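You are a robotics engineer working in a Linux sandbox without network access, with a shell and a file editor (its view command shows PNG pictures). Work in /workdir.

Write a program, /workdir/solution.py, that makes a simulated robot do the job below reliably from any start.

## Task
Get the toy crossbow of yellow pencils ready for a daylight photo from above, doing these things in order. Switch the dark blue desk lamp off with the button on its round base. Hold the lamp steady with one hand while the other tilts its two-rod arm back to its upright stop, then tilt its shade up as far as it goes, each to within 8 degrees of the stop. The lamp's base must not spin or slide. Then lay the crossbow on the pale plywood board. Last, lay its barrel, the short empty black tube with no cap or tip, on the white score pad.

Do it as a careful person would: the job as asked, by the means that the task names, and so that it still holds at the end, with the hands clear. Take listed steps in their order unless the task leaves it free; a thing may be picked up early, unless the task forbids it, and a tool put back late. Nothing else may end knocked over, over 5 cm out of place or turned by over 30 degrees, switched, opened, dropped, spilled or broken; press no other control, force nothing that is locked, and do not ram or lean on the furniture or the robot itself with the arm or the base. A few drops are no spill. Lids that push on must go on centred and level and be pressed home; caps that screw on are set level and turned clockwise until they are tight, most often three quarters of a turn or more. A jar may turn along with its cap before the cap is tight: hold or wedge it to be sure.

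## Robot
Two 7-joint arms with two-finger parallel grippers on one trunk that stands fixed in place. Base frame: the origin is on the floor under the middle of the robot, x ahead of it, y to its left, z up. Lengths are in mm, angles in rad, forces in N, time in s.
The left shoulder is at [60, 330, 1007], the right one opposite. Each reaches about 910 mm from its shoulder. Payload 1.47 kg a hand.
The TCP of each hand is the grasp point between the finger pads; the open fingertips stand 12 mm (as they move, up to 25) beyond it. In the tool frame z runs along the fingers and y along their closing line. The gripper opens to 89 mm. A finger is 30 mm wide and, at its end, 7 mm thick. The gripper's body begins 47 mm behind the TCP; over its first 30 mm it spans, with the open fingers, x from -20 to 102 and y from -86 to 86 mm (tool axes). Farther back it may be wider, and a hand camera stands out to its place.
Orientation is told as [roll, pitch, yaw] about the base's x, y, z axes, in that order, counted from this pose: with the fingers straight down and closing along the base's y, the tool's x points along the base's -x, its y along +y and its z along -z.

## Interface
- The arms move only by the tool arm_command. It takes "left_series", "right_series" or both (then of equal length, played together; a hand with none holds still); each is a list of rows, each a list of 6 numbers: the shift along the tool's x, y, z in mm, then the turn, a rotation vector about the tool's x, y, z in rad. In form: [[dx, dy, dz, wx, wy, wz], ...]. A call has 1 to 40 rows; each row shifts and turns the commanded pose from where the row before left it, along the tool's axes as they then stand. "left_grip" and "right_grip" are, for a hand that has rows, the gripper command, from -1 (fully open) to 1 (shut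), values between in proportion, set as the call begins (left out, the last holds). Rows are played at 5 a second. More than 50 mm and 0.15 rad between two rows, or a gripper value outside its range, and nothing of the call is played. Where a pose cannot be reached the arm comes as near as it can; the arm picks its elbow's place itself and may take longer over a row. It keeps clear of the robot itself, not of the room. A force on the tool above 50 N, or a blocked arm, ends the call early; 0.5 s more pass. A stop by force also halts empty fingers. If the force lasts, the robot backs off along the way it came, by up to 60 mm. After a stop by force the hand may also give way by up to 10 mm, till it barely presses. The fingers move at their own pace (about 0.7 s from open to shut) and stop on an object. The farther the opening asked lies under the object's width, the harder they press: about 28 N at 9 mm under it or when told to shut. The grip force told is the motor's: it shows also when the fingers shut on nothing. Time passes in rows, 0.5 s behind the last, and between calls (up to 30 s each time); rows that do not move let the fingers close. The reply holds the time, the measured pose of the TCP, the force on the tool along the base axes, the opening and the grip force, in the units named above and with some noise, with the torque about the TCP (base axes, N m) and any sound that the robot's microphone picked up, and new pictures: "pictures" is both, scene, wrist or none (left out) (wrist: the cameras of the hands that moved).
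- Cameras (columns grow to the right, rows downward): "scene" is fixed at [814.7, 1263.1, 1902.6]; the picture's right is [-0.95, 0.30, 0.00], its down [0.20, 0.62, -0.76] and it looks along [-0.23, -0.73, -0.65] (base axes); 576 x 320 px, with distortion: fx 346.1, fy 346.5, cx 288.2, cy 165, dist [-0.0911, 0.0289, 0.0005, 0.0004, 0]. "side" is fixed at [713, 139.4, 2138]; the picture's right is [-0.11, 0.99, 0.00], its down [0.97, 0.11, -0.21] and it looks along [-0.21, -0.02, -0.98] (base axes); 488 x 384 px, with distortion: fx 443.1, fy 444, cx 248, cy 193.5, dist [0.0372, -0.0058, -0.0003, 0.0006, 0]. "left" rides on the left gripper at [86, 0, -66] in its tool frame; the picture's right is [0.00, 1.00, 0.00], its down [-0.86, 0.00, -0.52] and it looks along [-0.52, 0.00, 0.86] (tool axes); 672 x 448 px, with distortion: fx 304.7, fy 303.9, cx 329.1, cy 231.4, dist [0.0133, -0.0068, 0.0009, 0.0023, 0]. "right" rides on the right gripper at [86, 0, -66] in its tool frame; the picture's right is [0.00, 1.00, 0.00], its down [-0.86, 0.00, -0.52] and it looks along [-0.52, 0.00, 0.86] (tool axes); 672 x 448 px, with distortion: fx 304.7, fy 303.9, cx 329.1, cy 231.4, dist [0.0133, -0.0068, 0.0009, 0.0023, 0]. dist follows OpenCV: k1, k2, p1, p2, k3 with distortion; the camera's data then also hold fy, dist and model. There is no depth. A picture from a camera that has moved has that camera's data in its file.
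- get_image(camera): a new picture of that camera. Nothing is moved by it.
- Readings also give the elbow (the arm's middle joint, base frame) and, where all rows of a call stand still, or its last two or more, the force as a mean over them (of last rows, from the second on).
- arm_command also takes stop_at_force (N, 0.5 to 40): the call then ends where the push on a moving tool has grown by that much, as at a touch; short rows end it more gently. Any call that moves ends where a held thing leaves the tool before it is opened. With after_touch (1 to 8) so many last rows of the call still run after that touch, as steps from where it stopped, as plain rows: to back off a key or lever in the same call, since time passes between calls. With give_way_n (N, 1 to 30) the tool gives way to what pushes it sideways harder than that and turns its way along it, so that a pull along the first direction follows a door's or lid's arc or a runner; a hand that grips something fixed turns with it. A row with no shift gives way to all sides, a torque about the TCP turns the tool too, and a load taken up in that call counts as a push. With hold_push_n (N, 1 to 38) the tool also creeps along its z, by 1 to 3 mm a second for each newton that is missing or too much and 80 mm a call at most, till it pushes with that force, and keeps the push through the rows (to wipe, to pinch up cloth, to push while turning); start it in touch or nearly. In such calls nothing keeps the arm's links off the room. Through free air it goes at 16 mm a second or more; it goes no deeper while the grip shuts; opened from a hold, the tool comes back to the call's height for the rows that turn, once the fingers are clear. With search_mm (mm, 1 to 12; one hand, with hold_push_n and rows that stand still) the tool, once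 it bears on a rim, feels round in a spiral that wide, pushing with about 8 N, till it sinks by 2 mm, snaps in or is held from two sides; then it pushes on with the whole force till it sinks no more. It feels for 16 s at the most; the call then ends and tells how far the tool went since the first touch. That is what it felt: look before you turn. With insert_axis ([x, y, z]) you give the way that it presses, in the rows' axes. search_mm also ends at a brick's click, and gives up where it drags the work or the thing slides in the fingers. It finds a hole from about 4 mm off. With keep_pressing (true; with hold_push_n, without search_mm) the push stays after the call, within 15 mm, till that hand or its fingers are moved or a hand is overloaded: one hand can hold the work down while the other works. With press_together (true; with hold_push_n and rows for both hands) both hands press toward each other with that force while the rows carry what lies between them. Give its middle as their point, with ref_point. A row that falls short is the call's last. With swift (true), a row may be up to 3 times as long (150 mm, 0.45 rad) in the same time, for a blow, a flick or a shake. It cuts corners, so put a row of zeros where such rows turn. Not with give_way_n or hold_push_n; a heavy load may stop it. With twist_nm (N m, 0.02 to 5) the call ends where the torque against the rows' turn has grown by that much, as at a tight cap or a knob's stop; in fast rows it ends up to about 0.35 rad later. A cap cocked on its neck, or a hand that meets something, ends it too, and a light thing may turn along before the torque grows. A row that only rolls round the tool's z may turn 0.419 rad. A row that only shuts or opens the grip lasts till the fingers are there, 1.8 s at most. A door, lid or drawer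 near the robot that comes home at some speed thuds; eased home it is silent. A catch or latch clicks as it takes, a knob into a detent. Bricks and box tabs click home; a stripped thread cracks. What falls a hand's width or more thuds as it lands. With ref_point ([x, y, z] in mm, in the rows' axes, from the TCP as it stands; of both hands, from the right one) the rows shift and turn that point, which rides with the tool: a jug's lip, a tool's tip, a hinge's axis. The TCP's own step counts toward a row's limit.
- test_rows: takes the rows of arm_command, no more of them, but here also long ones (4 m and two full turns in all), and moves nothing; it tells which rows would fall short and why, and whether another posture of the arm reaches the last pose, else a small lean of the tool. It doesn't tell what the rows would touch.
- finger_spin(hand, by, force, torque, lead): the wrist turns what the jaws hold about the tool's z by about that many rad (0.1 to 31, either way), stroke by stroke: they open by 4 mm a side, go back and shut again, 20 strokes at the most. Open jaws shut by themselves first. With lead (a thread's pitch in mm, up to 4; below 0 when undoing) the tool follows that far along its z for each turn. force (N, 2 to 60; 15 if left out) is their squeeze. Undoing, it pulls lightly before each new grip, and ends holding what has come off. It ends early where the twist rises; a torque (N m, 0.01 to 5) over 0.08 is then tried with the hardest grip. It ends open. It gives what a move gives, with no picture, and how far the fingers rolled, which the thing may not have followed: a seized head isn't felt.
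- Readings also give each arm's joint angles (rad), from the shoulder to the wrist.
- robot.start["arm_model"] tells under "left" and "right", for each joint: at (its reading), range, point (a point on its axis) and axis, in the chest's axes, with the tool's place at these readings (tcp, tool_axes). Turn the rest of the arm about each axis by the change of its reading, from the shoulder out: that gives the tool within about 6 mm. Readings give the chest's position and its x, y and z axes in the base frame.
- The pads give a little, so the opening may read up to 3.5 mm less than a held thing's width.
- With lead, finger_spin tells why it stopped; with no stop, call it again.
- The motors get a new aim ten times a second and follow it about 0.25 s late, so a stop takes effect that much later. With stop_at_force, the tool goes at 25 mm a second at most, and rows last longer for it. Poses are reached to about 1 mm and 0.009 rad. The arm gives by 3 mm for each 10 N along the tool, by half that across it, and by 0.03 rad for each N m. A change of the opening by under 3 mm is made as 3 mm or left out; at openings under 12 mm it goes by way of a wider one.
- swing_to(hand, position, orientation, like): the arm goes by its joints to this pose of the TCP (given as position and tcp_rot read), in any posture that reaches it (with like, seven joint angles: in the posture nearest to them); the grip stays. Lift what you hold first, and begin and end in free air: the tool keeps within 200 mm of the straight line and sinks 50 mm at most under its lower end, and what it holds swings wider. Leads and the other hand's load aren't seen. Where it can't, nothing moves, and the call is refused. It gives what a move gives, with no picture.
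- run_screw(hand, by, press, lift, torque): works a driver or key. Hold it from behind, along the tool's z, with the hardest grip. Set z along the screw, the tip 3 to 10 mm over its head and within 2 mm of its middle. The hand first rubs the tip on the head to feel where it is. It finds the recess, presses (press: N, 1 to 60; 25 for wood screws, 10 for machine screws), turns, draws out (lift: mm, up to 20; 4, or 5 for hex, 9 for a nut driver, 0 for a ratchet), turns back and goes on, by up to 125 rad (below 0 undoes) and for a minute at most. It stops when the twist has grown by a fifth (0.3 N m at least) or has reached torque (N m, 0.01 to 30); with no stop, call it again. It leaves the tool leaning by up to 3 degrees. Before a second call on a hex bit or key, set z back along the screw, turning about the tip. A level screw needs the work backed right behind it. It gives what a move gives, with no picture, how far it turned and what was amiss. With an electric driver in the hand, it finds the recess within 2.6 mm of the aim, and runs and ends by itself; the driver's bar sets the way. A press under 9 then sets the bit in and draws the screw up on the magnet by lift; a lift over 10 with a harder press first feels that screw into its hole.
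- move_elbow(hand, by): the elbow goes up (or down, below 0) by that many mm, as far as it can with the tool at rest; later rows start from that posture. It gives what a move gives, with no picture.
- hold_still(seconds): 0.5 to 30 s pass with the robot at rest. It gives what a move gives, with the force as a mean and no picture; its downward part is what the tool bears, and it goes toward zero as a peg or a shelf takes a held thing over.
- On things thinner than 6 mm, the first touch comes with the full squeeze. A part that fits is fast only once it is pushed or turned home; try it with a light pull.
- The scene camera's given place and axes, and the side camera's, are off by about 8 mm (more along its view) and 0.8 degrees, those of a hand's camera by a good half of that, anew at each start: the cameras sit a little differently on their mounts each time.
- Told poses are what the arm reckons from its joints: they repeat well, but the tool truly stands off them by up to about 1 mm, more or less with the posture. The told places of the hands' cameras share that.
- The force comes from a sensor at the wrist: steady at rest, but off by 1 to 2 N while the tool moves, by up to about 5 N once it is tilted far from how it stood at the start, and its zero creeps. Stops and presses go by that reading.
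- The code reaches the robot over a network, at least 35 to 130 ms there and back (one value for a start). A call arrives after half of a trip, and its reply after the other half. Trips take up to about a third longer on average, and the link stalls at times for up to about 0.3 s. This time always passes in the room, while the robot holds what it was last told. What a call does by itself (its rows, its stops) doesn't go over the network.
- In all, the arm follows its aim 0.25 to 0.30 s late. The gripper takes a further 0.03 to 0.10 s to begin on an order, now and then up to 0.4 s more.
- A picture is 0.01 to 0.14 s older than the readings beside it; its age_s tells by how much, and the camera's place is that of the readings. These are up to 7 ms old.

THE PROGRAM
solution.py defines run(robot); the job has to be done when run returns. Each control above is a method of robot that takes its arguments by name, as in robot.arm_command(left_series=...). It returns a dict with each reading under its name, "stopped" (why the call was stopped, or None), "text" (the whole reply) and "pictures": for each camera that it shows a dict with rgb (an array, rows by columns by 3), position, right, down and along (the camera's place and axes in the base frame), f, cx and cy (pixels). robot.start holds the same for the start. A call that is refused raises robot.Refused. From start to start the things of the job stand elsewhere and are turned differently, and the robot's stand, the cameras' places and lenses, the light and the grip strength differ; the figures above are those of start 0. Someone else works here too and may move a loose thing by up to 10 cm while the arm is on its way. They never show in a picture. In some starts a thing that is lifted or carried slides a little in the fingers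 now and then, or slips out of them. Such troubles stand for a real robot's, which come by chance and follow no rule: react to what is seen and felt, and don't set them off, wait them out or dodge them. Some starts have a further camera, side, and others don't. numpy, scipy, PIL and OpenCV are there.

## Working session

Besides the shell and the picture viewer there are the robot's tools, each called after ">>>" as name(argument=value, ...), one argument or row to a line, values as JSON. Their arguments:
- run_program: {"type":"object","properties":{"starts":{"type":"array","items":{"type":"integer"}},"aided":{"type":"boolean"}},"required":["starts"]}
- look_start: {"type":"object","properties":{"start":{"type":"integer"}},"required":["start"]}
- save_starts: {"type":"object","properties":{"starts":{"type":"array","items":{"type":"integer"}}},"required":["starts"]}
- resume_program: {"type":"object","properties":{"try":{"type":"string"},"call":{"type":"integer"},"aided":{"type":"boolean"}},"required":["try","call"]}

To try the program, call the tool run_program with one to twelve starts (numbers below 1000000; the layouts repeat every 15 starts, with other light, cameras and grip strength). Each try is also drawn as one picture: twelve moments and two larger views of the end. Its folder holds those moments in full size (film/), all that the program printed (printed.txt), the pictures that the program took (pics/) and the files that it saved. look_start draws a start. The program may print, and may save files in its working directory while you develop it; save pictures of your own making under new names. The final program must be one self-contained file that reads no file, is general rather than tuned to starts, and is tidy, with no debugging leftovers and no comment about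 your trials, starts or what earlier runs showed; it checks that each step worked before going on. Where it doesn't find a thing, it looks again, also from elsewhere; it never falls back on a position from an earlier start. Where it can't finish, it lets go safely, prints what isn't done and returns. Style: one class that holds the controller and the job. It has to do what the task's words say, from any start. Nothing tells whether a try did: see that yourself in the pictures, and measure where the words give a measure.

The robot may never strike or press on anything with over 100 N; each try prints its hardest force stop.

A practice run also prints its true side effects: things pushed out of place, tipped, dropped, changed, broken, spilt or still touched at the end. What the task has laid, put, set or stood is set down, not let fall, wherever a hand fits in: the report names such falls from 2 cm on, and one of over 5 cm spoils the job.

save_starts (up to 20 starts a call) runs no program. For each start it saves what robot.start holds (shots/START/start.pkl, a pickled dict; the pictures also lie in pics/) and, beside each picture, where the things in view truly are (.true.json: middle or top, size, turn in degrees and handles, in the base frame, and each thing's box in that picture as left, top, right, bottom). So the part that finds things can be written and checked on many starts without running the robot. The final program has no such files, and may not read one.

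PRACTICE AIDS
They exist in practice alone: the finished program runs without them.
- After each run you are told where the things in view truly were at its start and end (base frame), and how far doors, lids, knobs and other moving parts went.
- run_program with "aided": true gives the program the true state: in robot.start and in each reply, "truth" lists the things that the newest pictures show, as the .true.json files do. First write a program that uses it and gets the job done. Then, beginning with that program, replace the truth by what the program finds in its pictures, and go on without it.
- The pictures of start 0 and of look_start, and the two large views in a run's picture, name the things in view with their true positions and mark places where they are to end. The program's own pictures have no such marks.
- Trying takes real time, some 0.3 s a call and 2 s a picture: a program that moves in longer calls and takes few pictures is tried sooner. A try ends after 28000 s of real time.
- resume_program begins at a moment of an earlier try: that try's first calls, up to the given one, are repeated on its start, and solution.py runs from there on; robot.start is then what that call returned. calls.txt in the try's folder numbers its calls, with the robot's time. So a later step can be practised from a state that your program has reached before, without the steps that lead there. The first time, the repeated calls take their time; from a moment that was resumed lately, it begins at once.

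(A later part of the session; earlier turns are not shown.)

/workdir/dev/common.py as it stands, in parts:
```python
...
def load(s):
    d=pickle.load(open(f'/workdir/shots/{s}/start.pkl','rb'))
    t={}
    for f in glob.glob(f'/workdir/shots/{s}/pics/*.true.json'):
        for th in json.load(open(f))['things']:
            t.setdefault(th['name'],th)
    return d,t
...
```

```bash
cd /workdir && awk '/t=29[0-4]|t=3[4-7][0-9]|tilt_shade/' runs/012_start303/log.txt | grep -v "^    swi" | cut -c1-200; grep -n "t=294\|choose plan_shade" runs/012_start303/log.txt | cut -c1-200; for f in runs/01[012]_*/log.txt; do echo $f $(grep -c "hold_lamp" $f) $(grep "find_lamp" $f | tail -n +3 | grep -o "lean [-0-9.]* bend [-0-9.]* match" | tr '\n' ' ') $(grep "stop_at_force': 2.5" $f | head -1| grep -o "F=\[[^]]*\]"); done
```

```text
[240] tilt_shade left -> 
    arm l t=292 p=[535.2, 332.6, 795.8] F=[-2.7, 0.7, 22.1] w=0.0  {'hold_push_n': 22.0}  
    arm r t=294 p=[129.8, -638.2, 1180.7] F=[0.1, 0.1, -0.8] w=0.0 hold=[0. 0. 0.] [-2.8  0.7 22. ]   
[294] tilt_shade right -> 
    arm r t=341 p=[533.1, 331.1, 800.6] F=[-4.0, -4.7, 13.7] w=0.0  {'hold_push_n': 14.0}  
    arm r t=343 p=[532.8, 330.8, 800.6] F=[-3.0, -3.3, 19.8] w=0.0  {'hold_push_n': 20.0}  
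    arm r t=346 p=[532.7, 330.7, 800.6] F=[-0.9, -1.3, 19.8] w=0.0  {'hold_push_n': 20.0}  
    arm l t=349 p=[128.7, 638.0, 1180.9] F=[-0.3, 0.2, 0.4] w=0.0 hold=[0. 0. 0.] [-0.8 -1.1 19.6]   
    arm l t=354 p=[621.2, 331.6, 1351.9] F=[0.4, -0.4, 0.5] w=0.0 hold=[0. 0. 0.] [-0.8 -1.7 19.7]   
    arm l t=356 p=[656.9, 332.3, 1358.9] F=[0.5, -0.4, 0.3] w=0.0 hold=[0. 0. 0.] [-1.  -1.4 19.8] {'stop_at_force': 6}  
    arm l t=358 p=[666.8, 332.0, 1360.9] F=[-0.8, -0.4, 0.5] w=0.0 hold=[0. 0. 0.] [-0.7 -1.4 19.7] {'stop_at_force': 2.5} ['stopped in row 6 (left hand): FORCE'] 
    arm l t=359 p=[667.9, 331.7, 1362.0] F=[-3.9, 0.9, -1.2] w=0.0 hold=[0. 0. 0.] [-0.7 -1.4 19.7] {'stop_at_force': 20}  
    arm l t=361 p=[674.3, 331.7, 1365.0] F=[-4.7, 1.1, -1.5] w=0.0 hold=[0. 0. 0.] [-0.6 -1.3 19.6] {'stop_at_force': 20}  
    arm l t=362 p=[678.1, 331.7, 1366.4] F=[-5.1, 1.6, -1.4] w=0.0 hold=[0. 0. 0.] [-0.5 -1.3 19.5] {'stop_at_force': 20}  
    arm l t=364 p=[681.8, 331.7, 1367.9] F=[-4.5, 1.5, -1.1] w=0.0 hold=[0. 0. 0.] [-0.6 -1.4 19.5] {'stop_at_force': 20}  
    arm l t=365 p=[685.1, 331.6, 1369.1] F=[-6.4, 1.1, -1.8] w=0.0 hold=[0. 0. 0.] [-0.5 -1.1 19.4] {'stop_at_force': 20}  
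    arm l t=367 p=[687.1, 331.6, 1370.0] F=[-11.9, 0.7, -3.2] w=0.0 hold=[0.1 0.4 0.5] [-0.2 -0.1 19.4] {'stop_at_force': 20}  
    arm l t=369 p=[678.5, 329.8, 1365.2] F=[0.6, -0.2, 0.4] w=0.0 hold=[0.1 0.5 0. ] [-0.5  0.1 19.2]   
    arm l t=371 p=[618.6, 330.1, 1360.3] F=[0.4, -0.3, 0.4] w=0.0 hold=[0.1 0.5 0. ] [-0.4  0.8 19. ]   
[371] tilt_shade left -> 
    arm r t=376 p=[533.4, 329.6, 800.6] F=[-0.4, 0.5, -1.3] w=0.0    
    arm r t=378 p=[533.2, 330.1, 852.0] F=[-0.6, 0.4, -1.3] w=0.0    
123:[201]   choose plan_shade left ('#18 cost 0.42', array([-0.11, -0.33,  0.39,  2.54,  0.72, -0.77,  2.56])) 0.5s
181:[292]   choose plan_shade right None 0.5s
182:    arm r t=294 p=[129.8, -638.2, 1180.7] F=[0.1, 0.1, -0.8] w=0.0 hold=[0. 0. 0.] [-2.8  0.7 22. ]   
216:[346]   choose plan_shade left ('#67 cost 0.00', array([ 0.01, -0.32, -0.01,  1.93,  0.01,  0.32,  1.55])) 0.8s
runs/010_start17/log.txt 1 lean -6.4 bend 10.6 match F=[0.2, -0.3, 0.5]
runs/010_start20/log.txt 1 lean -6.6 bend 13.6 match F=[0.3, 0.1, 0.4]
runs/010_start23/log.txt 1 lean -7.1 bend 10.0 match F=[0.1, -0.5, 0.4]
runs/010_start24/log.txt 1 lean -6.4 bend 10.5 match F=[0.0, 0.4, 0.1]
runs/010_start28/log.txt 1 lean -6.9 bend 14.2 match F=[0.1, 1.0, 3.2]
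runs/010_start29/log.txt 1 lean -6.7 bend 11.1 match F=[-0.2, -0.3, 0.7]
runs/011_start16/log.txt 1 lean -6.9 bend 10.8 match F=[0.0, 0.3, 0.4]
runs/011_start19/log.txt 1 lean -6.6 bend 10.7 match F=[-0.4, -0.2, -0.1]
runs/011_start22/log.txt 1 lean -6.3 bend 10.7 match F=[0.3, 0.1, 0.1]
runs/011_start25/log.txt 1 lean -6.9 bend 14.6 match F=[-0.2, 0.2, 0.3]
runs/011_start26/log.txt 1 lean -7.0 bend 11.9 match F=[0.0, 0.3, 0.3]
runs/011_start27/log.txt 1 lean -6.8 bend 11.2 match F=[0.1, -0.2, 0.6]
runs/012_start101/log.txt 1 lean -6.0 bend 9.9 match F=[1.0, -1.4, 1.2]
runs/012_start1010/log.txt 1 lean -6.7 bend 14.3 match F=[-1.0, -0.2, 0.6]
runs/012_start1111/log.txt 1 lean -6.8 bend 11.3 match F=[0.3, 0.6, 0.7]
runs/012_start1212/log.txt 1 lean -6.8 bend 11.9 match F=[1.1, 0.1, 0.5]
runs/012_start202/log.txt 1 lean -6.8 bend 11.9 match F=[-0.4, 2.0, 0.8]
runs/012_start303/log.txt 4 lean 33.6 bend 62.8 match lean -6.6 bend 17.5 match lean -6.5 bend 17.2 match lean -6.6 bend 10.4 match F=[-0.4, 0.4, -0.1]
runs/012_start404/log.txt 1 lean -6.3 bend 9.8 match F=[0.0, -0.2, 0.3]
runs/012_start505/log.txt 1 lean -6.9 bend 14.2 match F=[0.6, -0.2, 0.6]
runs/012_start606/log.txt 1 lean -6.7 bend 13.7 match F=[0.4, 0.0, 0.3]
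runs/012_start707/log.txt 1 lean -6.9 bend 11.4 match F=[1.0, -1.3, 0.9]
runs/012_start808/log.txt 1 lean -7.1 bend 14.7 match F=[-0.2, 0.0, 0.1]
runs/012_start909/log.txt 1 lean -6.8 bend 10.5 match F=[0.4, 0.2, 0.9]
```

```bash
cd /workdir && grep -h "out of reach" runs/01[012]_*/log.txt | cut -c150-700 | head -3; grep -c "out of reach" runs/01[012]_*/log.txt | grep -v ":0"; grep -h "choose plan_shade\|choose plan_arm" runs/01[012]_*/log.txt | cut -c7-140 | sort -k2,3 | awk '{$1=$1};1'; head -c 600 runs/012_start303/calls.txt; python3 - <<'E'
import pickle,numpy as np
r=pickle.load(open('/workdir/runs/012_start303/v000.pkl','rb')); print(np.round(r['state']['arm_model']['left']['range'],2))
E
```

```text
each, approached as far as the arm can: row 3 (row 3: the arm is stretched; short by 3.0 mm and 0.017 rad)'] 
each, approached as far as the arm can: row 1 (row 1: the arm is stretched; short by 4.0 mm and 0.017 rad)'] 
each, approached as far as the arm can: row 1 (row 1: the arm is stretched; short by 4.0 mm and 0.017 rad)'] 
runs/012_start303/log.txt:3
choose plan_arm left ('#50 cost -1.80', array([-0.58, 0.54, 0.04, 1.65, 1.57, 1.87, 0.42])) 0.6s
choose plan_arm left ('#50 cost -1.82', array([-0.58, 0.54, 0.04, 1.66, 1.57, 1.87, 0.42])) 0.4s
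choose plan_arm left ('#50 cost -1.92', array([-0.7 , 0.5 , 0.02, 1.71, 1.49, 1.99, 0.4 ])) 0.7s
choose plan_arm left ('#50 cost -1.93', array([-0.38, 0.4 , 0.02, 1.86, 1.67, 1.74, 0.35])) 0.7s
choose plan_arm left ('#50 cost -1.93', array([-0.38, 0.41, 0.03, 1.85, 1.67, 1.74, 0.34])) 0.7s
choose plan_arm left ('#50 cost -1.93', array([-0.69, 0.5 , 0.02, 1.71, 1.48, 1.99, 0.4 ])) 0.4s
choose plan_arm left ('#50 cost -1.93', array([-0.7 , 0.5 , 0.02, 1.71, 1.49, 1.98, 0.4 ])) 0.6s
choose plan_arm left ('#50 cost -1.93', array([-0.7 , 0.5 , 0.02, 1.72, 1.49, 1.98, 0.4 ])) 0.4s
choose plan_arm left ('#50 cost -1.94', array([-0.68, 0.49, -0. , 1.73, 1.49, 1.99, 0.39])) 0.7s
choose plan_arm left ('#50 cost -1.96', array([-0.59, 0.42, 0.01, 1.82, 1.55, 1.89, 0.36])) 0.3s
choose plan_arm left ('#50 cost -1.96', array([-0.59, 0.42, 0.01, 1.82, 1.55, 1.9 , 0.37])) 0.7s
choose plan_arm left ('#50 cost -1.98', array([-0.26, 0.21, -0.04, 2.11, 1.71, 1.71, 0.27])) 0.7s
choose plan_arm left ('#50 cost -1.99', array([-0.26, 0.22, -0.04, 2.11, 1.71, 1.71, 0.27])) 0.5s
choose plan_arm left ('#50 cost -2.00', array([-0.5 , 0.33, -0. , 1.96, 1.58, 1.86, 0.32])) 0.6s
choose plan_arm left ('#50 cost -2.00', array([-0.5 , 0.34, -0. , 1.95, 1.58, 1.86, 0.32])) 0.6s
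choose plan_arm left ('#50 cost -2.00', array([-0.51, 0.33, 0. , 1.96, 1.57, 1.86, 0.32])) 0.6s
choose plan_arm left ('#30 cost -1.80', array([-0.43, 0.39, -0.11, 2. , 1.82, 1.84, 0.29])) 0.5s
choose plan_arm left ('#50 cost -1.93', array([-0.38, 0.4 , 0.02, 1.85, 1.67, 1.74, 0.35])) 0.4s
choose plan_arm left ('#50 cost -1.93', array([-0.38, 0.4 , 0.02, 1.86, 1.67, 1.74, 0.34])) 0.6s
choose plan_arm left ('#50 cost -1.99', array([-0.26, 0.22, -0.04, 2.1 , 1.71, 1.71, 0.28])) 0.3s
choose plan_arm left ('#50 cost -2.00', array([-0.5 , 0.33, -0. , 1.95, 1.58, 1.86, 0.32])) 0.4s
choose plan_arm left ('#50 cost -2.00', array([-0.51, 0.33, -0. , 1.96, 1.58, 1.86, 0.32])) 0.5s
choose plan_arm left ('#50 cost -2.00', array([-0.52, 0.33, 0.01, 1.96, 1.57, 1.85, 0.33])) 0.5s
choose plan_arm right ('#130 cost -1.93', array([-0.5 , 0.39, -0.1 , 1.87, 1.56, 1.94, 0.35])) 0.3s
choose plan_shade left ('#111 cost -0.05', array([ 0.39, -0.13, -0. , 2.35, -2.79, 1.21, -0.33])) 0.6s
choose plan_shade left ('#111 cost -0.05', array([ 0.39, -0.14, -0. , 2.35, -2.79, 1.22, -0.32])) 0.5s
choose plan_shade left ('#111 cost -0.05', array([ 0.39, -0.14, -0. , 2.36, -2.79, 1.23, -0.33])) 0.5s
choose plan_shade left ('#111 cost -0.06', array([ 0.4 , -0.14, -0.01, 2.35, -2.78, 1.21, -0.34])) 0.6s
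choose plan_shade left ('#111 cost -0.14', array([ 0.55, -0.21, 0.02, 2.44, -2.64, 1.3 , -0.45])) 0.6s
choose plan_shade left ('#111 cost -0.14', array([ 0.55, -0.21, 0.02, 2.45, -2.64, 1.31, -0.45])) 0.6s
choose plan_shade left ('#111 cost -0.14', array([ 0.55, -0.22, 0.02, 2.44, -2.63, 1.29, -0.46])) 0.7s
choose plan_shade left ('#123 cost 0.25', array([ 0.26, -0.31, -0.02, 2.54, -2.81, 1.26, -0.49])) 0.6s
choose plan_shade left ('#123 cost 0.25', array([ 0.26, -0.32, -0.03, 2.53, -2.8 , 1.23, -0.5 ])) 0.5s
choose plan_shade left ('#123 cost 0.32', array([ 0.24, -0.19, -0.04, 2.43, -2.85, 1.24, -0.45])) 0.6s
choose plan_shade left ('#123 cost 0.33', array([ 0.24, -0.2 , -0.05, 2.42, -2.86, 1.22, -0.45])) 0.7s
choose plan_shade left ('#123 cost 0.36', array([ 0.24, -0.21, -0.05, 2.41, -2.86, 1.19, -0.45])) 0.4s
choose plan_shade left ('#18 cost 0.42', array([-0.11, -0.33, 0.39, 2.54, 0.72, -0.77, 2.56])) 0.5s
choose plan_shade left ('#22 cost 0.34', array([-0.08, -0.43, 0.04, 2.62, -0.09, -0.62, 1.66])) 0.7s
choose plan_shade left ('#22 cost 0.35', array([-0.1 , -0.43, 0.06, 2.62, -0.09, -0.63, 1.67])) 0.5s
choose plan_shade left ('#22 cost 0.36', array([-0.13, -0.44, 0.08, 2.61, -0.1 , -0.61, 1.68])) 0.4s
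choose plan_shade left ('#22 cost 0.37', array([-0.13, -0.44, 0.08, 2.61, -0.1 , -0.6 , 1.69])) 0.6s
choose plan_shade left ('#63 cost 0.03', array([ 0.38, -0.45, 0. , 2.46, -2.43, 0.89, -0.81])) 0.6s
choose plan_shade left ('#63 cost 0.03', array([ 0.38, -0.45, 0. , 2.47, -2.43, 0.91, -0.81])) 0.5s
choose plan_shade left ('#63 cost 0.03', array([ 0.38, -0.45, 0. , 2.47, -2.44, 0.9 , -0.8 ])) 0.6s
choose plan_shade left ('#63 cost 0.03', array([ 0.38, -0.45, 0.01, 2.46, -2.43, 0.9 , -0.81])) 0.5s
choose plan_shade left ('#63 cost 0.03', array([ 0.38, -0.46, 0.01, 2.46, -2.43, 0.89, -0.82])) 0.5s
choose plan_shade left ('#63 cost 0.03', array([ 0.39, -0.45, 0. , 2.48, -2.44, 0.92, -0.8 ])) 0.4s
choose plan_shade left ('#67 cost 0.00', array([ 0.01, -0.32, -0.01, 1.93, 0.01, 0.32, 1.55])) 0.8s
choose plan_shade right ('#129 cost 0.25', array([ 0.27, -0.36, -0.01, 2.58, -2.79, 1.23, -0.5 ])) 0.4s
choose plan_shade right None 0.5s
1 8.2 s swing_to
2 9.9 s swing_to
3 11.4 s swing_to
4 13.0 s swing_to
5 13.9 s arm_command
6 15.9 s swing_to
7 16.8 s arm_command
8 18.5 s swing_to
9 19.4 s arm_command
10 23.1 s swing_to
11 25.5 s swing_to
12 27.0 s swing_to
13 27.9 s arm_command
14 31.2 s swing_to
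15 32.1 s arm_command
16 34.6 s swing_to
17 35.5 s arm_command
18 37.6 s swing_to
19 40.4 s swing_to
20 58.0 s swing_to
21 60.8 s swing_to
22 62.5 s arm_command
23 64.8 s arm_command
24 66.9 s swing_to
25 67.7 s arm_command
26 68.6 s arm_command
27 70.8 s arm_command
28 72.7 s arm_command
29 75.3 s arm_command
30 77.5 s swing_to
31[[-3.05  3.05]
 [-2.02  2.06]
 [-3.05  3.05]
 [-0.05  3.16]
 [-3.05  3.05]
 [-1.66  3.11]
 [-3.05  3.05]]
```

```bash
cd /workdir && cat > dev/forces.py <<'E'
import sys,re,glob,numpy as np
np.set_printoptions(precision=1,suppress=True,linewidth=200)
for f in sorted(sum((glob.glob(f'/workdir/runs/{a}/log.txt') for a in sys.argv[1:]),[])):
    cur=[];out=[];mv=0;lat=[]
    for l in open(f):
        if "'stop_at_force': 20" in l:
            cur.append(np.linalg.norm(eval(re.search(r'F=(\[.*?\])',l)[1])))
        m=re.search(r'hold=\[(.*?)\]',l)
        if m: mv=max(mv,np.abs(np.array(m[1].split(),float)).max())
        if 'hold_push_n' in l: lat.append(eval(re.search(r'F=(\[.*?\])',l)[1]))
        if re.search(r'\] tilt_(arm|shade)',l) and cur:
            out.append('%s med %.1f max %.1f'%(l.split()[1],np.median(cur),max(cur))); cur=[]
    print(f.split('/')[-2],*out,'| base %.1f'%mv,'lat',np.abs(np.array(lat[:3])[:,:2].sum(0)*.45),'F',lat[3][2])
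E
python3 dev/forces.py '009_*' '01*'
```

```text
009_start0 tilt_arm med 6.5 max 10.2 tilt_shade med 8.9 max 9.6 | base 0.1 lat [5.7 6.1] F 26.1
009_start10 tilt_arm med 6.1 max 8.9 tilt_shade med 9.8 max 15.8 | base 0.7 lat [7.1 7.1] F 25.3
009_start3 tilt_arm med 4.5 max 11.3 tilt_shade med 7.1 max 14.8 | base 0.1 lat [5.7 7.9] F 26.0
009_start6 tilt_arm med 4.7 max 8.0 tilt_shade med 11.1 max 14.6 | base 0.5 lat [5.9 5.5] F 26.0
010_start17 tilt_arm med 6.5 max 15.5 tilt_shade med 9.8 max 15.9 | base 0.8 lat [5.5 7.6] F 25.5
010_start20 tilt_arm med 4.9 max 12.1 tilt_shade med 6.3 max 7.5 | base 0.1 lat [6.3 5.9] F 26.3
010_start23 tilt_arm med 5.6 max 11.9 tilt_shade med 10.5 max 16.3 | base 0.4 lat [6.  7.7] F 25.4
010_start24 tilt_arm med 6.1 max 13.0 tilt_shade med 7.8 max 14.9 | base 0.3 lat [6.2 7.1] F 26.0
010_start28 tilt_arm med 5.8 max 10.6 tilt_shade med 7.7 max 13.1 | base 1.1 lat [5.  4.2] F 26.1
010_start29 tilt_arm med 4.9 max 13.8 tilt_shade med 8.9 max 14.1 | base 0.8 lat [5.9 6.6] F 26.1
011_start16 tilt_arm med 5.4 max 10.2 tilt_shade med 4.8 max 8.9 | base 0.0 lat [5.4 7.2] F 25.6
011_start19 tilt_arm med 3.7 max 11.8 tilt_shade med 7.6 max 11.6 | base 0.1 lat [6.7 7.3] F 26.3
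011_start22 tilt_arm med 9.4 max 10.7 tilt_shade med 13.4 max 19.7 | base 0.3 lat [5.8 6.5] F 25.8
011_start25 tilt_arm med 5.5 max 10.1 tilt_shade med 10.8 max 15.7 | base 0.6 lat [6.5 5.3] F 25.9
011_start26 tilt_arm med 6.2 max 13.3 tilt_shade med 9.2 max 13.2 | base 0.0 lat [5.9 6.1] F 25.4
011_start27 tilt_arm med 5.6 max 9.9 tilt_shade med 8.6 max 14.7 | base 0.3 lat [6.  7.1] F 25.6
012_start101 tilt_arm med 6.3 max 11.9 tilt_shade med 8.9 max 13.0 | base 0.9 lat [4.4 7.7] F 25.3
012_start1010 tilt_arm med 5.9 max 15.3 tilt_shade med 11.4 max 14.6 | base 1.1 lat [7.1 6.1] F 25.5
012_start1111 tilt_arm med 7.6 max 14.6 tilt_shade med 10.8 max 15.8 | base 0.1 lat [5.2 6.7] F 25.9
012_start1212 tilt_arm med 7.4 max 15.8 tilt_shade med 13.1 max 17.0 | base 0.3 lat [4.3 6.8] F 25.6
012_start202 tilt_arm med 6.9 max 11.3 tilt_shade med 10.7 max 16.1 | base 0.4 lat [5.9 4.2] F 25.9
012_start303 tilt_arm med 5.0 max 14.9 tilt_shade med 5.0 max 5.9 tilt_shade med 5.3 max 12.3 | base 0.5 lat [6.8 7.4] F 0.6
012_start404 tilt_arm med 5.6 max 10.6 tilt_shade med 8.7 max 14.9 | base 0.9 lat [5.4 6.3] F 26.2
012_start505 tilt_arm med 4.1 max 8.4 tilt_shade med 9.1 max 15.7 | base 0.3 lat [5.1 5.7] F 26.5
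012_start606 tilt_arm med 5.8 max 9.3 tilt_shade med 8.1 max 11.9 | base 0.1 lat [6.4 6.5] F 26.3
012_start707 tilt_arm med 3.5 max 5.4 tilt_shade med 6.2 max 7.9 | base 0.1 lat [3.9 8.1] F 26.3
012_start808 tilt_arm med 4.3 max 8.0 tilt_shade med 8.4 max 13.3 | base 0.1 lat [6.1 5.4] F 25.9
012_start909 tilt_arm med 9.2 max 10.8 tilt_shade med 10.7 max 16.0 | base 0.2 lat [5.1 7.1] F 26.2
```

```bash
cd /workdir && wc -l src/*.py && cat src/00_head.py src/10_motion.py
```

```text
  101 src/00_head.py
  308 src/10_motion.py
  125 src/20_sight.py
   38 src/25_calib.py
   90 src/30_lampsight.py
   53 src/35_survey.py
   64 src/40_lamp.py
  177 src/45_lampdo.py
   93 src/50_things.py
   64 src/55_locate.py
  143 src/60_lay.py
   34 src/70_job.py
    4 src/90_run.py
 1294 total
"""Readies a toy crossbow for a daylight photo: lamp off and tilted away, crossbow and barrel laid out.

Lengths are in mm, angles in rad and forces in N; places are in the robot's base frame.
"""
from functools import partial
from itertools import combinations, product
from types import SimpleNamespace

import cv2
import numpy as np
from scipy import ndimage
from scipy.optimize import least_squares, minimize
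from scipy.spatial.distance import cdist
from scipy.spatial.transform import Rotation

HANDS = ("left", "right")
UP = np.array([0.0, 0.0, 1.0])
FINGERS_DOWN = np.diag([-1.0, 1.0, -1.0])
DEG = np.pi / 180
CIRCLE = np.array([(np.cos(angle), np.sin(angle), 0.0) for angle in np.arange(0, 360, 10) * DEG])

# Balls that cover an arm stretched upright: link, place from the shoulder, radius.
ARM_BALLS = np.array([
    (0, 0, 0, -200, 70), (0, 0, 0, -100, 70), (1, 0, 0, 0, 85), (2, 0, -75, 30, 62), (2, 0, -65, 125, 60),
    (2, 0, 0, 170, 68), (3, 15, 0, 240, 68), (3, 52, 0, 293, 92), (4, 10, 0, 370, 88), (4, -25, 0, 440, 62),
    (5, -25, 0, 505, 62), (5, -25, 0, 570, 80), (5, -25, 0, 635, 86), (6, -90, 0, 640, 58),
    (6, -101, 0, 690, 50), (6, -101, 0, 732, 46)], float)
MAST_BALLS = np.array([(-100, 0, z, 50) for z in range(780, 1480, 60)] + [(-70, 0, 1540, 130)], float)
BENT = np.array([0.0, 0.2, 0.0, 1.7, 0.0, 1.2, 0.0])
PARKED = np.array([-1.35, -0.5, 0.0, 1.9, 0.0, 1.7, 0.0])
FULL_OPENING = 88.8
# Corners of a finger as its own camera sees it: half its width, outward from its pad, back from its tip.
FINGER_PIECES = ([(19, -4, 4), (19, 10, 4), (19, -4, -60), (19, 20, -40), (19, 24, -60)],
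                 [(19, -4, -48), (19, 24, -44), (19, 56, -62), (19, 60, -100), (19, -30, -100)])
DESK_HEIGHT = 750.0
DESK_REACH = 800.0
WORK_AREA = np.array([(180.0, -900.0), (950.0, 900.0)])
CAMERA_PLACE = np.array([86.0, 0.0, -66.0])
CAMERA_AXES = Rotation.from_matrix([[0, -0.8553, -0.518], [1, 0, 0], [0, -0.518, 0.8553]]).as_matrix()

# The lamp, in its own axes: forward (to the shade), sideways, up, from the middle of its foot.
BASE_RADIUS, BASE_RIM, BASE_TOP = 139.0, 14.0, 26.0
BUTTON = np.array([-10.0, 70.0, 33.0])
HOLD_SPOT = np.array([115.0, 0.0, 20.0])
ARM_PIVOT = np.array([-60.0, 0.0, 210.0])
ARM_LENGTH, ROD_OFFSET = 257.7, 22.0
ARM_STOP = -6.9 * DEG      # lean of the rods from the vertical at their upright stop
SHADE_STOP = 11.6 * DEG    # bend of the neck from the rods with the shade fully up
SHADE_REACH, SHADE_RADIUS, SHADE_FACE = 115.0, 51.0, 22.0
# Radius and height of the rings that shape the base, the button from its top and the shade from its face.
BASE_RINGS = np.array([(136.5, 0), (138, BASE_RIM), (90, BASE_TOP)])
BUTTON_RINGS = np.array([(14, -7), (14, -4), (10, 0)])
SHADE_RINGS = np.array([(47, 0), (47, 9), (30, 33)])
HOLD_FORCE = 26.0

# Loose things, in their own axes from the spot that is gripped or laid on. The outline runs anticlockwise and is
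# seen at the given height; width is that of the bar or plate; boxes (from, to, half width, top) enclose the thing;
# rise is how high above its underside the fingertips take it; feet are the spots that must come to lie on a plate.
# A sighting counts from least_match and least_seen on.
CROSSBOW = SimpleNamespace(
    name="crossbow", width=15, height=8, rise=2.5, boxes=[(-122, 86, 10, 22), (58, 76, 89, 10)],
    feet=[(-50, 0), (64, -20), (64, 20)], least_match=0.48, least_seen=0.6,
    outline=[(-40, -7.5), (59.5, -7.5), (59.5, -87.5), (74.5, -87.5), (74.5, 0), (74.5, 87.5), (59.5, 87.5),
             (59.5, 7.5), (-40, 7.5)])
BARREL = SimpleNamespace(
    name="barrel", width=9, height=4, rise=1.2, boxes=[(-51, 51, 5, 9)],
    feet=[(-54, 0), (54, 0)], least_match=0.55, least_seen=0.95,
    outline=[(-50, -4.5), (0, -4.5), (50, -4.5), (50, 4.5), (0, 4.5), (-50, 4.5), (-50, -4.5)])
BOARD = SimpleNamespace(
    name="board", width=110, height=12, boxes=[(-75, 75, 55, 12)], least_match=0.55, least_seen=0.5,
    outline=[(-75, -55), (75, -55), (75, 55), (-75, 55), (-75, -55)])
PAD = SimpleNamespace(
    name="score pad", width=105, height=6, boxes=[(-74, 74, 52.5, 6)], least_match=0.55, least_seen=0.5,
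    outline=[(-74, -52.5), (74, -52.5), (74, 52.5), (-74, 52.5), (-74, -52.5)])
PLATES = (BOARD, PAD)
CARRY_HEIGHT = 36.0
GRIP_PLAY = 20.0
MAP_CELL = 1.5


class Unfinished(Exception):
    """A step of the job could not be done."""


class CrossbowPhoto:
    """Controller for both arms, and the job itself."""

    def __init__(self, robot):
        self.robot = robot
        self.state = robot.start
        self.random = np.random.default_rng(0)
        self.chains = {hand: self.read_chain(hand) for hand in HANDS}
        self.aim = {hand: self.pose(hand) for hand in HANDS}
        self.mount = {hand: np.zeros(6) for hand in HANDS}
        self.desk = DESK_HEIGHT
        self.lamp = None
        self.lamp_doubt = 0.0
        self.hold = None
        self.held = None
        self.overviews = []
        self.known = {}

    # ------------------------------------------------------------------ geometry

    @staticmethod
    def unit(vector):
        vector = np.asarray(vector, float)
        return vector / np.linalg.norm(vector, axis=-1, keepdims=True)

    @staticmethod
    def heading(angle):
        return np.array([np.cos(angle), np.sin(angle), 0.0])

    @staticmethod
    def turn(vector):
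        return Rotation.from_rotvec(vector).as_matrix()

    def axes(self, z, x_near):
        """Tool axes with the fingers along z and the camera's side as near as can be to x_near."""
        z = self.unit(z)
        x = self.unit(x_near - z * np.dot(x_near, z))
        return np.column_stack([x, np.cross(z, x), z])

    @staticmethod
    def tip_length(opening):
        """How far the fingertips stand beyond the TCP; the fingers swing on 55 mm links."""
        return np.sqrt(55.0 ** 2 - (opening / 2 - 9) ** 2) - 30

    @staticmethod
    def other(hand):
        return HANDS[1 - HANDS.index(hand)]

    # ------------------------------------------------------------------ readings

    def pose(self, hand):
        turned = Rotation.from_euler("xyz", self.state[f"{hand}_tcp_rot"]).as_matrix()
        return np.array(self.state[f"{hand}_position"], float), turned @ FINGERS_DOWN

    def joints(self, hand):
        return np.array(self.state[f"{hand}_joint angles"], float)

    def force(self, hand):
        return np.array(self.state[f"{hand}_contact_force"], float)

    def opening(self, hand):
        return float(self.state[f"{hand}_gripper_width"])

    def shoulder(self, hand):
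        return self.chains[hand].points[0]

    # ------------------------------------------------------------------ kinematics

    def read_chain(self, hand):
        """The arm's joint axes and tool, restated for all joint angles at zero."""
        model = self.state["arm_model"][hand]
        origin, chest = np.array(self.state["chest position"]), np.array(self.state["chest axes"])
        told = SimpleNamespace(points=origin + np.array(model["point"]) @ chest,
                               axes=self.unit(np.array(model["axis"]) @ chest))
        turns, shifts = (part[0] for part in self.link_frames(told, -np.array([model["at"]])))
        tool = Rotation.from_matrix((np.array(model["tool_axes"]) @ chest).T).as_matrix()
        return SimpleNamespace(points=np.einsum("jab,jb->ja", turns[:7], told.points) + shifts[:7],
                               axes=np.einsum("jab,jb->ja", turns[:7], told.axes),
                               tcp=turns[7] @ (origin + np.array(model["tcp"]) @ chest) + shifts[7],
                               tool=turns[7] @ tool, limits=np.array(model["range"]))

    def link_frames(self, chain, q):
        turns, shifts = [np.tile(np.eye(3), (len(q), 1, 1))], [np.zeros((len(q), 3))]
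        for point, axis, angle in zip(chain.points, chain.axes, q.T):
            pivot = turns[-1] @ point + shifts[-1]
            turns.append(turns[-1] @ self.turn(angle[:, None] * axis))
            shifts.append(pivot - turns[-1] @ point)
        return np.stack(turns, 1), np.stack(shifts, 1)

    def forward(self, hand, q):
        """TCP, tool axes and Jacobian (lengths in units of 300 mm) for each row of joint angles."""
        chain = self.chains[hand]
        turns, shifts = self.link_frames(chain, q)
        tcp = turns[:, 7] @ chain.tcp + shifts[:, 7]
        points = np.einsum("njab,jb->nja", turns[:, :7], chain.points) + shifts[:, :7]
        axes = np.einsum("njab,jb->nja", turns[:, :7], chain.axes)
        jacobian = np.concatenate([np.cross(axes, tcp[:, None] - points) / 300, axes], 2).transpose(0, 2, 1)
        return tcp, turns[:, 7] @ chain.tool, jacobian

    def inverse(self, hand, places, tools, q, rounds):
        """Moves each row of joint angles the shortest way to its pose, and tells which arrive."""
        q, busy = q.copy(), np.arange(len(q))
        for _ in range(rounds):
            tcp, tool, jacobian = self.forward(hand, q[busy])
            twist = Rotation.from_matrix(tools[busy] @ tool.transpose(0, 2, 1)).as_rotvec()
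            error = np.concatenate([(places[busy] - tcp) / 300, twist], 1)
            far = np.abs(error).max(1) > 5e-4
            busy, error, jacobian = busy[far], error[far], jacobian[far]
            if not len(busy):
                break
            back = jacobian.transpose(0, 2, 1)
            step = (back @ np.linalg.solve(jacobian @ back + 1e-3 * np.eye(6), error[..., None]))[..., 0]
            q[busy] += step / np.maximum(1, np.abs(step).max(1, keepdims=True) / 0.35)
        return q, ~np.isin(np.arange(len(q)), busy)

    # ------------------------------------------------------------------ clearance

    def balls(self, hand, q, opening):
        """Centres and radii of balls that cover the arm; the last four cover the fingers."""
        chain, tip, half = self.chains[hand], self.tip_length(opening), opening / 2
        pairs = [(18, -120, 42), (24, -85, 36), (26, -62, 26), (half + 27, tip - 72, 22),
                 (half + 10, tip - 42, 19), (half + 4, tip - 15, 17)]
        gripper = np.array([(-48, 0, -100, 28), (94, 0, -78, 24), (58, 0, -102, 16)]
                           + [(0, side * y, z, r) for y, z, r in pairs for side in (-1, 1)])
        links = np.r_[ARM_BALLS[:, 0], [7] * len(gripper)].astype(int)
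        centres = np.vstack([chain.points[0] + ARM_BALLS[:, 1:4], chain.tcp + gripper[:, :3] @ chain.tool.T])
        turns, shifts = self.link_frames(chain, q)
        return (np.einsum("nkab,kb->nka", turns[:, links], centres) + shifts[:, links],
                np.r_[ARM_BALLS[:, 4], gripper[:, 3]])

    def lamp_frames(self, lamp):
        """Origin and axes of the lamp's base, arm and head; the last two have z along the rods and the neck."""
        base = np.array([lamp.x, lamp.y, self.desk]), self.turn(UP * lamp.yaw)
        arm = base[0] + base[1] @ ARM_PIVOT, base[1] @ self.turn([0, lamp.lean, 0])
        head = arm[0] + arm[1][:, 2] * ARM_LENGTH, arm[1] @ self.turn([0, lamp.bend, 0])
        return base, arm, head

    def lamp_rods(self, lamp):
        """Ends and radius of the lamp's post, hinges, rods and neck."""
        base, arm, head = self.lamp_frames(lamp)
        parts = [(base, (ARM_PIVOT[0], 0, BASE_TOP), ARM_PIVOT, 10), (arm, (0, -22, 0), (0, 22, 0), 15),
                 (arm, (0, -ROD_OFFSET, 0), (0, -ROD_OFFSET, ARM_LENGTH), 4.5),
                 (arm, (0, ROD_OFFSET, 0), (0, ROD_OFFSET, ARM_LENGTH), 4.5),
                 (head, (0, -24, 0), (0, 24, 0), 10), (head, (0, 0, 0), (0, 0, 75), 7)]
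        return [(origin + axes @ a, origin + axes @ b, radius) for (origin, axes), a, b, radius in parts]

    def lamp_distance(self, points, lamp):
        base, _, head = self.lamp_frames(lamp)
        gaps = []
        for a, b, radius in self.lamp_rods(lamp):
            share = np.clip((points - a) @ (b - a) / np.dot(b - a, b - a), 0, 1)
            gaps.append(np.linalg.norm(points - a - share[..., None] * (b - a), axis=-1) - radius)
        discs = [(base[0], UP, BASE_RADIUS, BASE_TOP),
                 (head[0] + head[1] @ (4, 0, SHADE_REACH), head[1][:, 0], SHADE_RADIUS, 19)]
        for middle, normal, radius, half in discs:
            along = (points - middle) @ normal
            across = np.linalg.norm(points - middle - along[..., None] * normal, axis=-1)
            gaps.append(np.hypot(np.maximum(across - radius, 0), np.maximum(np.abs(along) - half, 0)))
        return np.min(gaps, 0) - self.lamp_doubt

    def clearance(self, hand, q, opening, lamp=None, floor=0.0, working=False):
        """Least gap to the desk (raised by floor), the lamp and the robot; working fingers are left out."""
        centres, radii = self.balls(hand, q, opening)
        room = centres[:, 2:, 2] - self.desk - floor
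        if lamp or self.lamp:
            room = np.minimum(room, self.lamp_distance(centres[:, 2:], lamp or self.lamp))
        room = (room - radii[2:])[:, :-4 if working else None]
        other = self.other(hand)
        beside, beside_radii = self.balls(other, self.joints(other)[None], self.opening(other))
        fixed = np.vstack([np.column_stack([beside[0], beside_radii]), MAST_BALLS])
        robot = np.linalg.norm(centres[:, 5:, None] - fixed[:, :3], axis=-1) - radii[5:, None] - fixed[:, 3]
        own = np.linalg.norm(centres[:, 12:, None] - centres[:, None, :8], axis=-1) - radii[12:, None] - radii[:8]
        return np.min([room.min(1), robot.min((1, 2)), own.min((1, 2)) + 20], 0)

    def joint_margin(self, hand, q):
        """Least turn left in any joint; the wrist is also kept from folding the camera onto the forearm."""
        low, high = self.chains[hand].limits.T
        return np.minimum(np.minimum(q - low, high - q).min(1), q[:, 5] + 1.0)

    # ------------------------------------------------------------------ planning

    def choose(self, hand, ways, opening, lamps=None, costs=None, gap=12.0, posture=None, seeds=10):
        """Picks the way (a list of tool poses) and the posture that the arm can follow best, or None.

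        lamps gives the lamp's shape at each pose, where it changes. With a posture, all ways begin from it.
        """
        places = np.array([[place for place, _ in way] for way in ways])
        tools = np.array([[tool for _, tool in way] for way in ways])
        index = np.repeat(np.arange(len(ways)), seeds if posture is None else 1)
        if posture is None:
            q = BENT + self.random.uniform(-1, 1, (len(index), 7)) * [0.6, 0.4, 0.7, 0.4, 1.8, 0.6, 2.6]
            offset = places[index, 0] - 200 * tools[index, 0, :, 2] - self.shoulder(hand)
            q[:, 0] += np.arctan2(offset[:, 1], offset[:, 0]) * np.sign(self.chains[hand].axes[0, 2])
        else:
            q = np.tile(posture, (len(index), 1))
        first, least, agility = q, np.full(len(q), np.inf), np.full(len(q), np.inf)
        for step in range(places.shape[1]):
            q, fine = self.inverse(hand, places[index, step], tools[index, step], q, 25 if step else 40)
            if step == 0:
                if posture is None:
                    q = (q + np.pi) % (2 * np.pi) - np.pi
                first = q
            least = np.minimum(least, self.clearance(hand, q, opening, lamps and lamps[step], working=step > 0))
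            agility = np.minimum(agility, np.linalg.svd(self.forward(hand, q)[2], compute_uv=False)[:, -1])
            fine &= (least > gap) & (self.joint_margin(hand, q) > 0.12) & (agility > 0.05)
            index, q, first, least, agility = index[fine], q[fine], first[fine], least[fine], agility[fine]
            if not len(index):
                return None
        cost = (0.5 * np.abs(first[:, 2]) + 0.08 * np.abs(first - self.joints(hand)).max(1) + 0.06 / agility
                - np.minimum(least, 60) / 60 + (0 if costs is None else np.array(costs)[index]))
        best = np.argmin(cost)
        return SimpleNamespace(hand=hand, index=index[best], way=ways[index[best]], posture=first[best],
                               cost=cost[best])

    def route(self, hand, goal):
        """Postures between which straight joint moves stay clear of everything, or None."""
        start, opening = self.joints(hand), self.opening(hand)
        ends = np.array([start, goal])
        lowest = self.balls(hand, ends, opening)
        floor = np.clip((lowest[0][:, 2:, 2] - lowest[1][2:]).min() - self.desk - 35, 0, 70)
        gaps = np.minimum(self.clearance(hand, ends, opening, floor=floor) - 3, 30)
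        farthest = max(self.forward(hand, ends)[0][:, 0].max() + 40, 520)

        def free(a, b):
            q = np.linspace(a, b, int(np.abs(b - a).max() / 0.04) + 2)
            needed = np.full(len(q), 30.0)
            for end, gap in zip(ends, gaps):
                needed = np.minimum(needed, gap + 40 * np.maximum(np.abs(q - end).max(1) - 0.1, 0))
            return np.all(self.clearance(hand, q, opening, floor=floor) > needed)

        trees = [[start]], [[goal]]
        if free(start, goal):
            return [goal]
        for attempt in range(1500):
            spread = np.array([1, 1, 0.6, 1, 0.8, 0.8, 0.5]) * min(0.3 + attempt / 300, 1.0)
            via = start + (goal - start) * self.random.uniform() + self.random.normal(size=7) * spread
            if (self.joint_margin(hand, via[None])[0] < 0.1 or self.forward(hand, via[None])[0][0, 0] > farthest
                    or self.clearance(hand, via[None], opening, floor=125)[0] < 35):
                continue
            links = []
            for tree in trees:
                nearest = min(tree, key=lambda path: np.linalg.norm(path[-1] - via))
                links.append(next((path for path in (tree[0], nearest) if free(path[-1], via)), None))
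                if links[-1]:
                    tree.append(links[-1] + [via])
            if all(links):
                return links[0][1:] + [via] + links[1][::-1]
        return None

    # ------------------------------------------------------------------ moving

    def call(self, hand, control, /, **arguments):
        """Runs one control. Where it ends early or finds its own way, the aim becomes the measured pose."""
        self.state = getattr(self.robot, control)(**arguments)
        if self.state["stopped"] or control == "swing_to":
            self.aim[hand] = self.pose(hand)
        return self.state["stopped"]

    def swing(self, hand, goal):
        """Goes through free air to a posture, in legs short enough to keep to the planned route."""
        route = self.route(hand, goal)
        for posture in route or []:
            share = 0.0
            while share < 1.0:
                share = self.swing_leg(hand, posture)
                if not share:
                    return False
        return route is not None

    def swing_leg(self, hand, posture):
        """Swings as far toward a posture as one move may, and returns that share of the way."""
        start = self.joints(hand)
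        for share in (1.0, 0.7, 0.5, 0.35, 0.2, 0.1):
            q = np.linspace(start, start + (posture - start) * share, 13)
            tcp, tool, _ = self.forward(hand, q)
            bulge = np.linalg.norm(tcp - np.linspace(tcp[0], tcp[-1], len(q)), axis=1).max()
            if bulge > 110 or tcp[:, 2].min() < min(tcp[0, 2], tcp[-1, 2]) - 25:
                continue
            turned = Rotation.from_matrix(tool[-1] @ FINGERS_DOWN.T).as_euler("xyz")
            try:
                stopped = self.call(hand, "swing_to", hand=hand, position=tcp[-1].tolist(),
                                    orientation=turned.tolist(), like=q[-1].tolist())
            except self.robot.Refused:
                continue
            return 0.0 if stopped else share
        return 0.0

    def glide(self, hand, poses, step=30.0, opening=None, rest=0, **options):
        """Plays straight moves through the poses, then rest still rows. Returns why it stopped early, if it did."""
        place, tool = self.aim[hand]
        rows = []
        for next_place, next_tool in poses:
            twist = Rotation.from_matrix(tool.T @ next_tool).as_rotvec()
            length = max(np.linalg.norm(next_place - place), np.linalg.norm(twist) * max(250, step / 0.12))
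            count = int(length / step) + 1
            for _ in range(count):
                rows.append([*(tool.T @ (next_place - place) / count), *(twist / count)])
                tool = tool @ self.turn(twist / count)
            place = next_place
        rows = np.array(rows + [[0.0] * 6] * rest).tolist()
        if opening is not None:
            options[f"{hand}_grip"] = float(np.clip(1 - 2 * opening / FULL_OPENING, -1, 1))
        self.aim[hand] = place, tool
        for first in range(0, len(rows), 40):
            if self.call(hand, "arm_command", **{f"{hand}_series": rows[first:first + 40]}, **options):
                break
        return self.state["stopped"]

    def shift(self, hand, by, **options):
        place, tool = self.aim[hand]
        return self.glide(hand, [(place + by, tool)], **options)

    def set_opening(self, hand, opening):
        return self.glide(hand, [], opening=opening, rest=3)

    def touch(self, hand, by, force=2.5):
        """Moves slowly until the tool meets something, and tells whether it did."""
        return bool(self.shift(hand, by, step=3, stop_at_force=force))

    def go_to(self, plan):
        """Swings to the first pose of a plan, if there is one, and tells whether the hand got there."""
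        return plan is not None and self.swing(plan.hand, plan.posture) and not self.glide(plan.hand, plan.way[:1])

    def park(self, hand):
        return np.abs(self.joints(hand) - PARKED).max() < 0.1 or self.swing(hand, PARKED)
```

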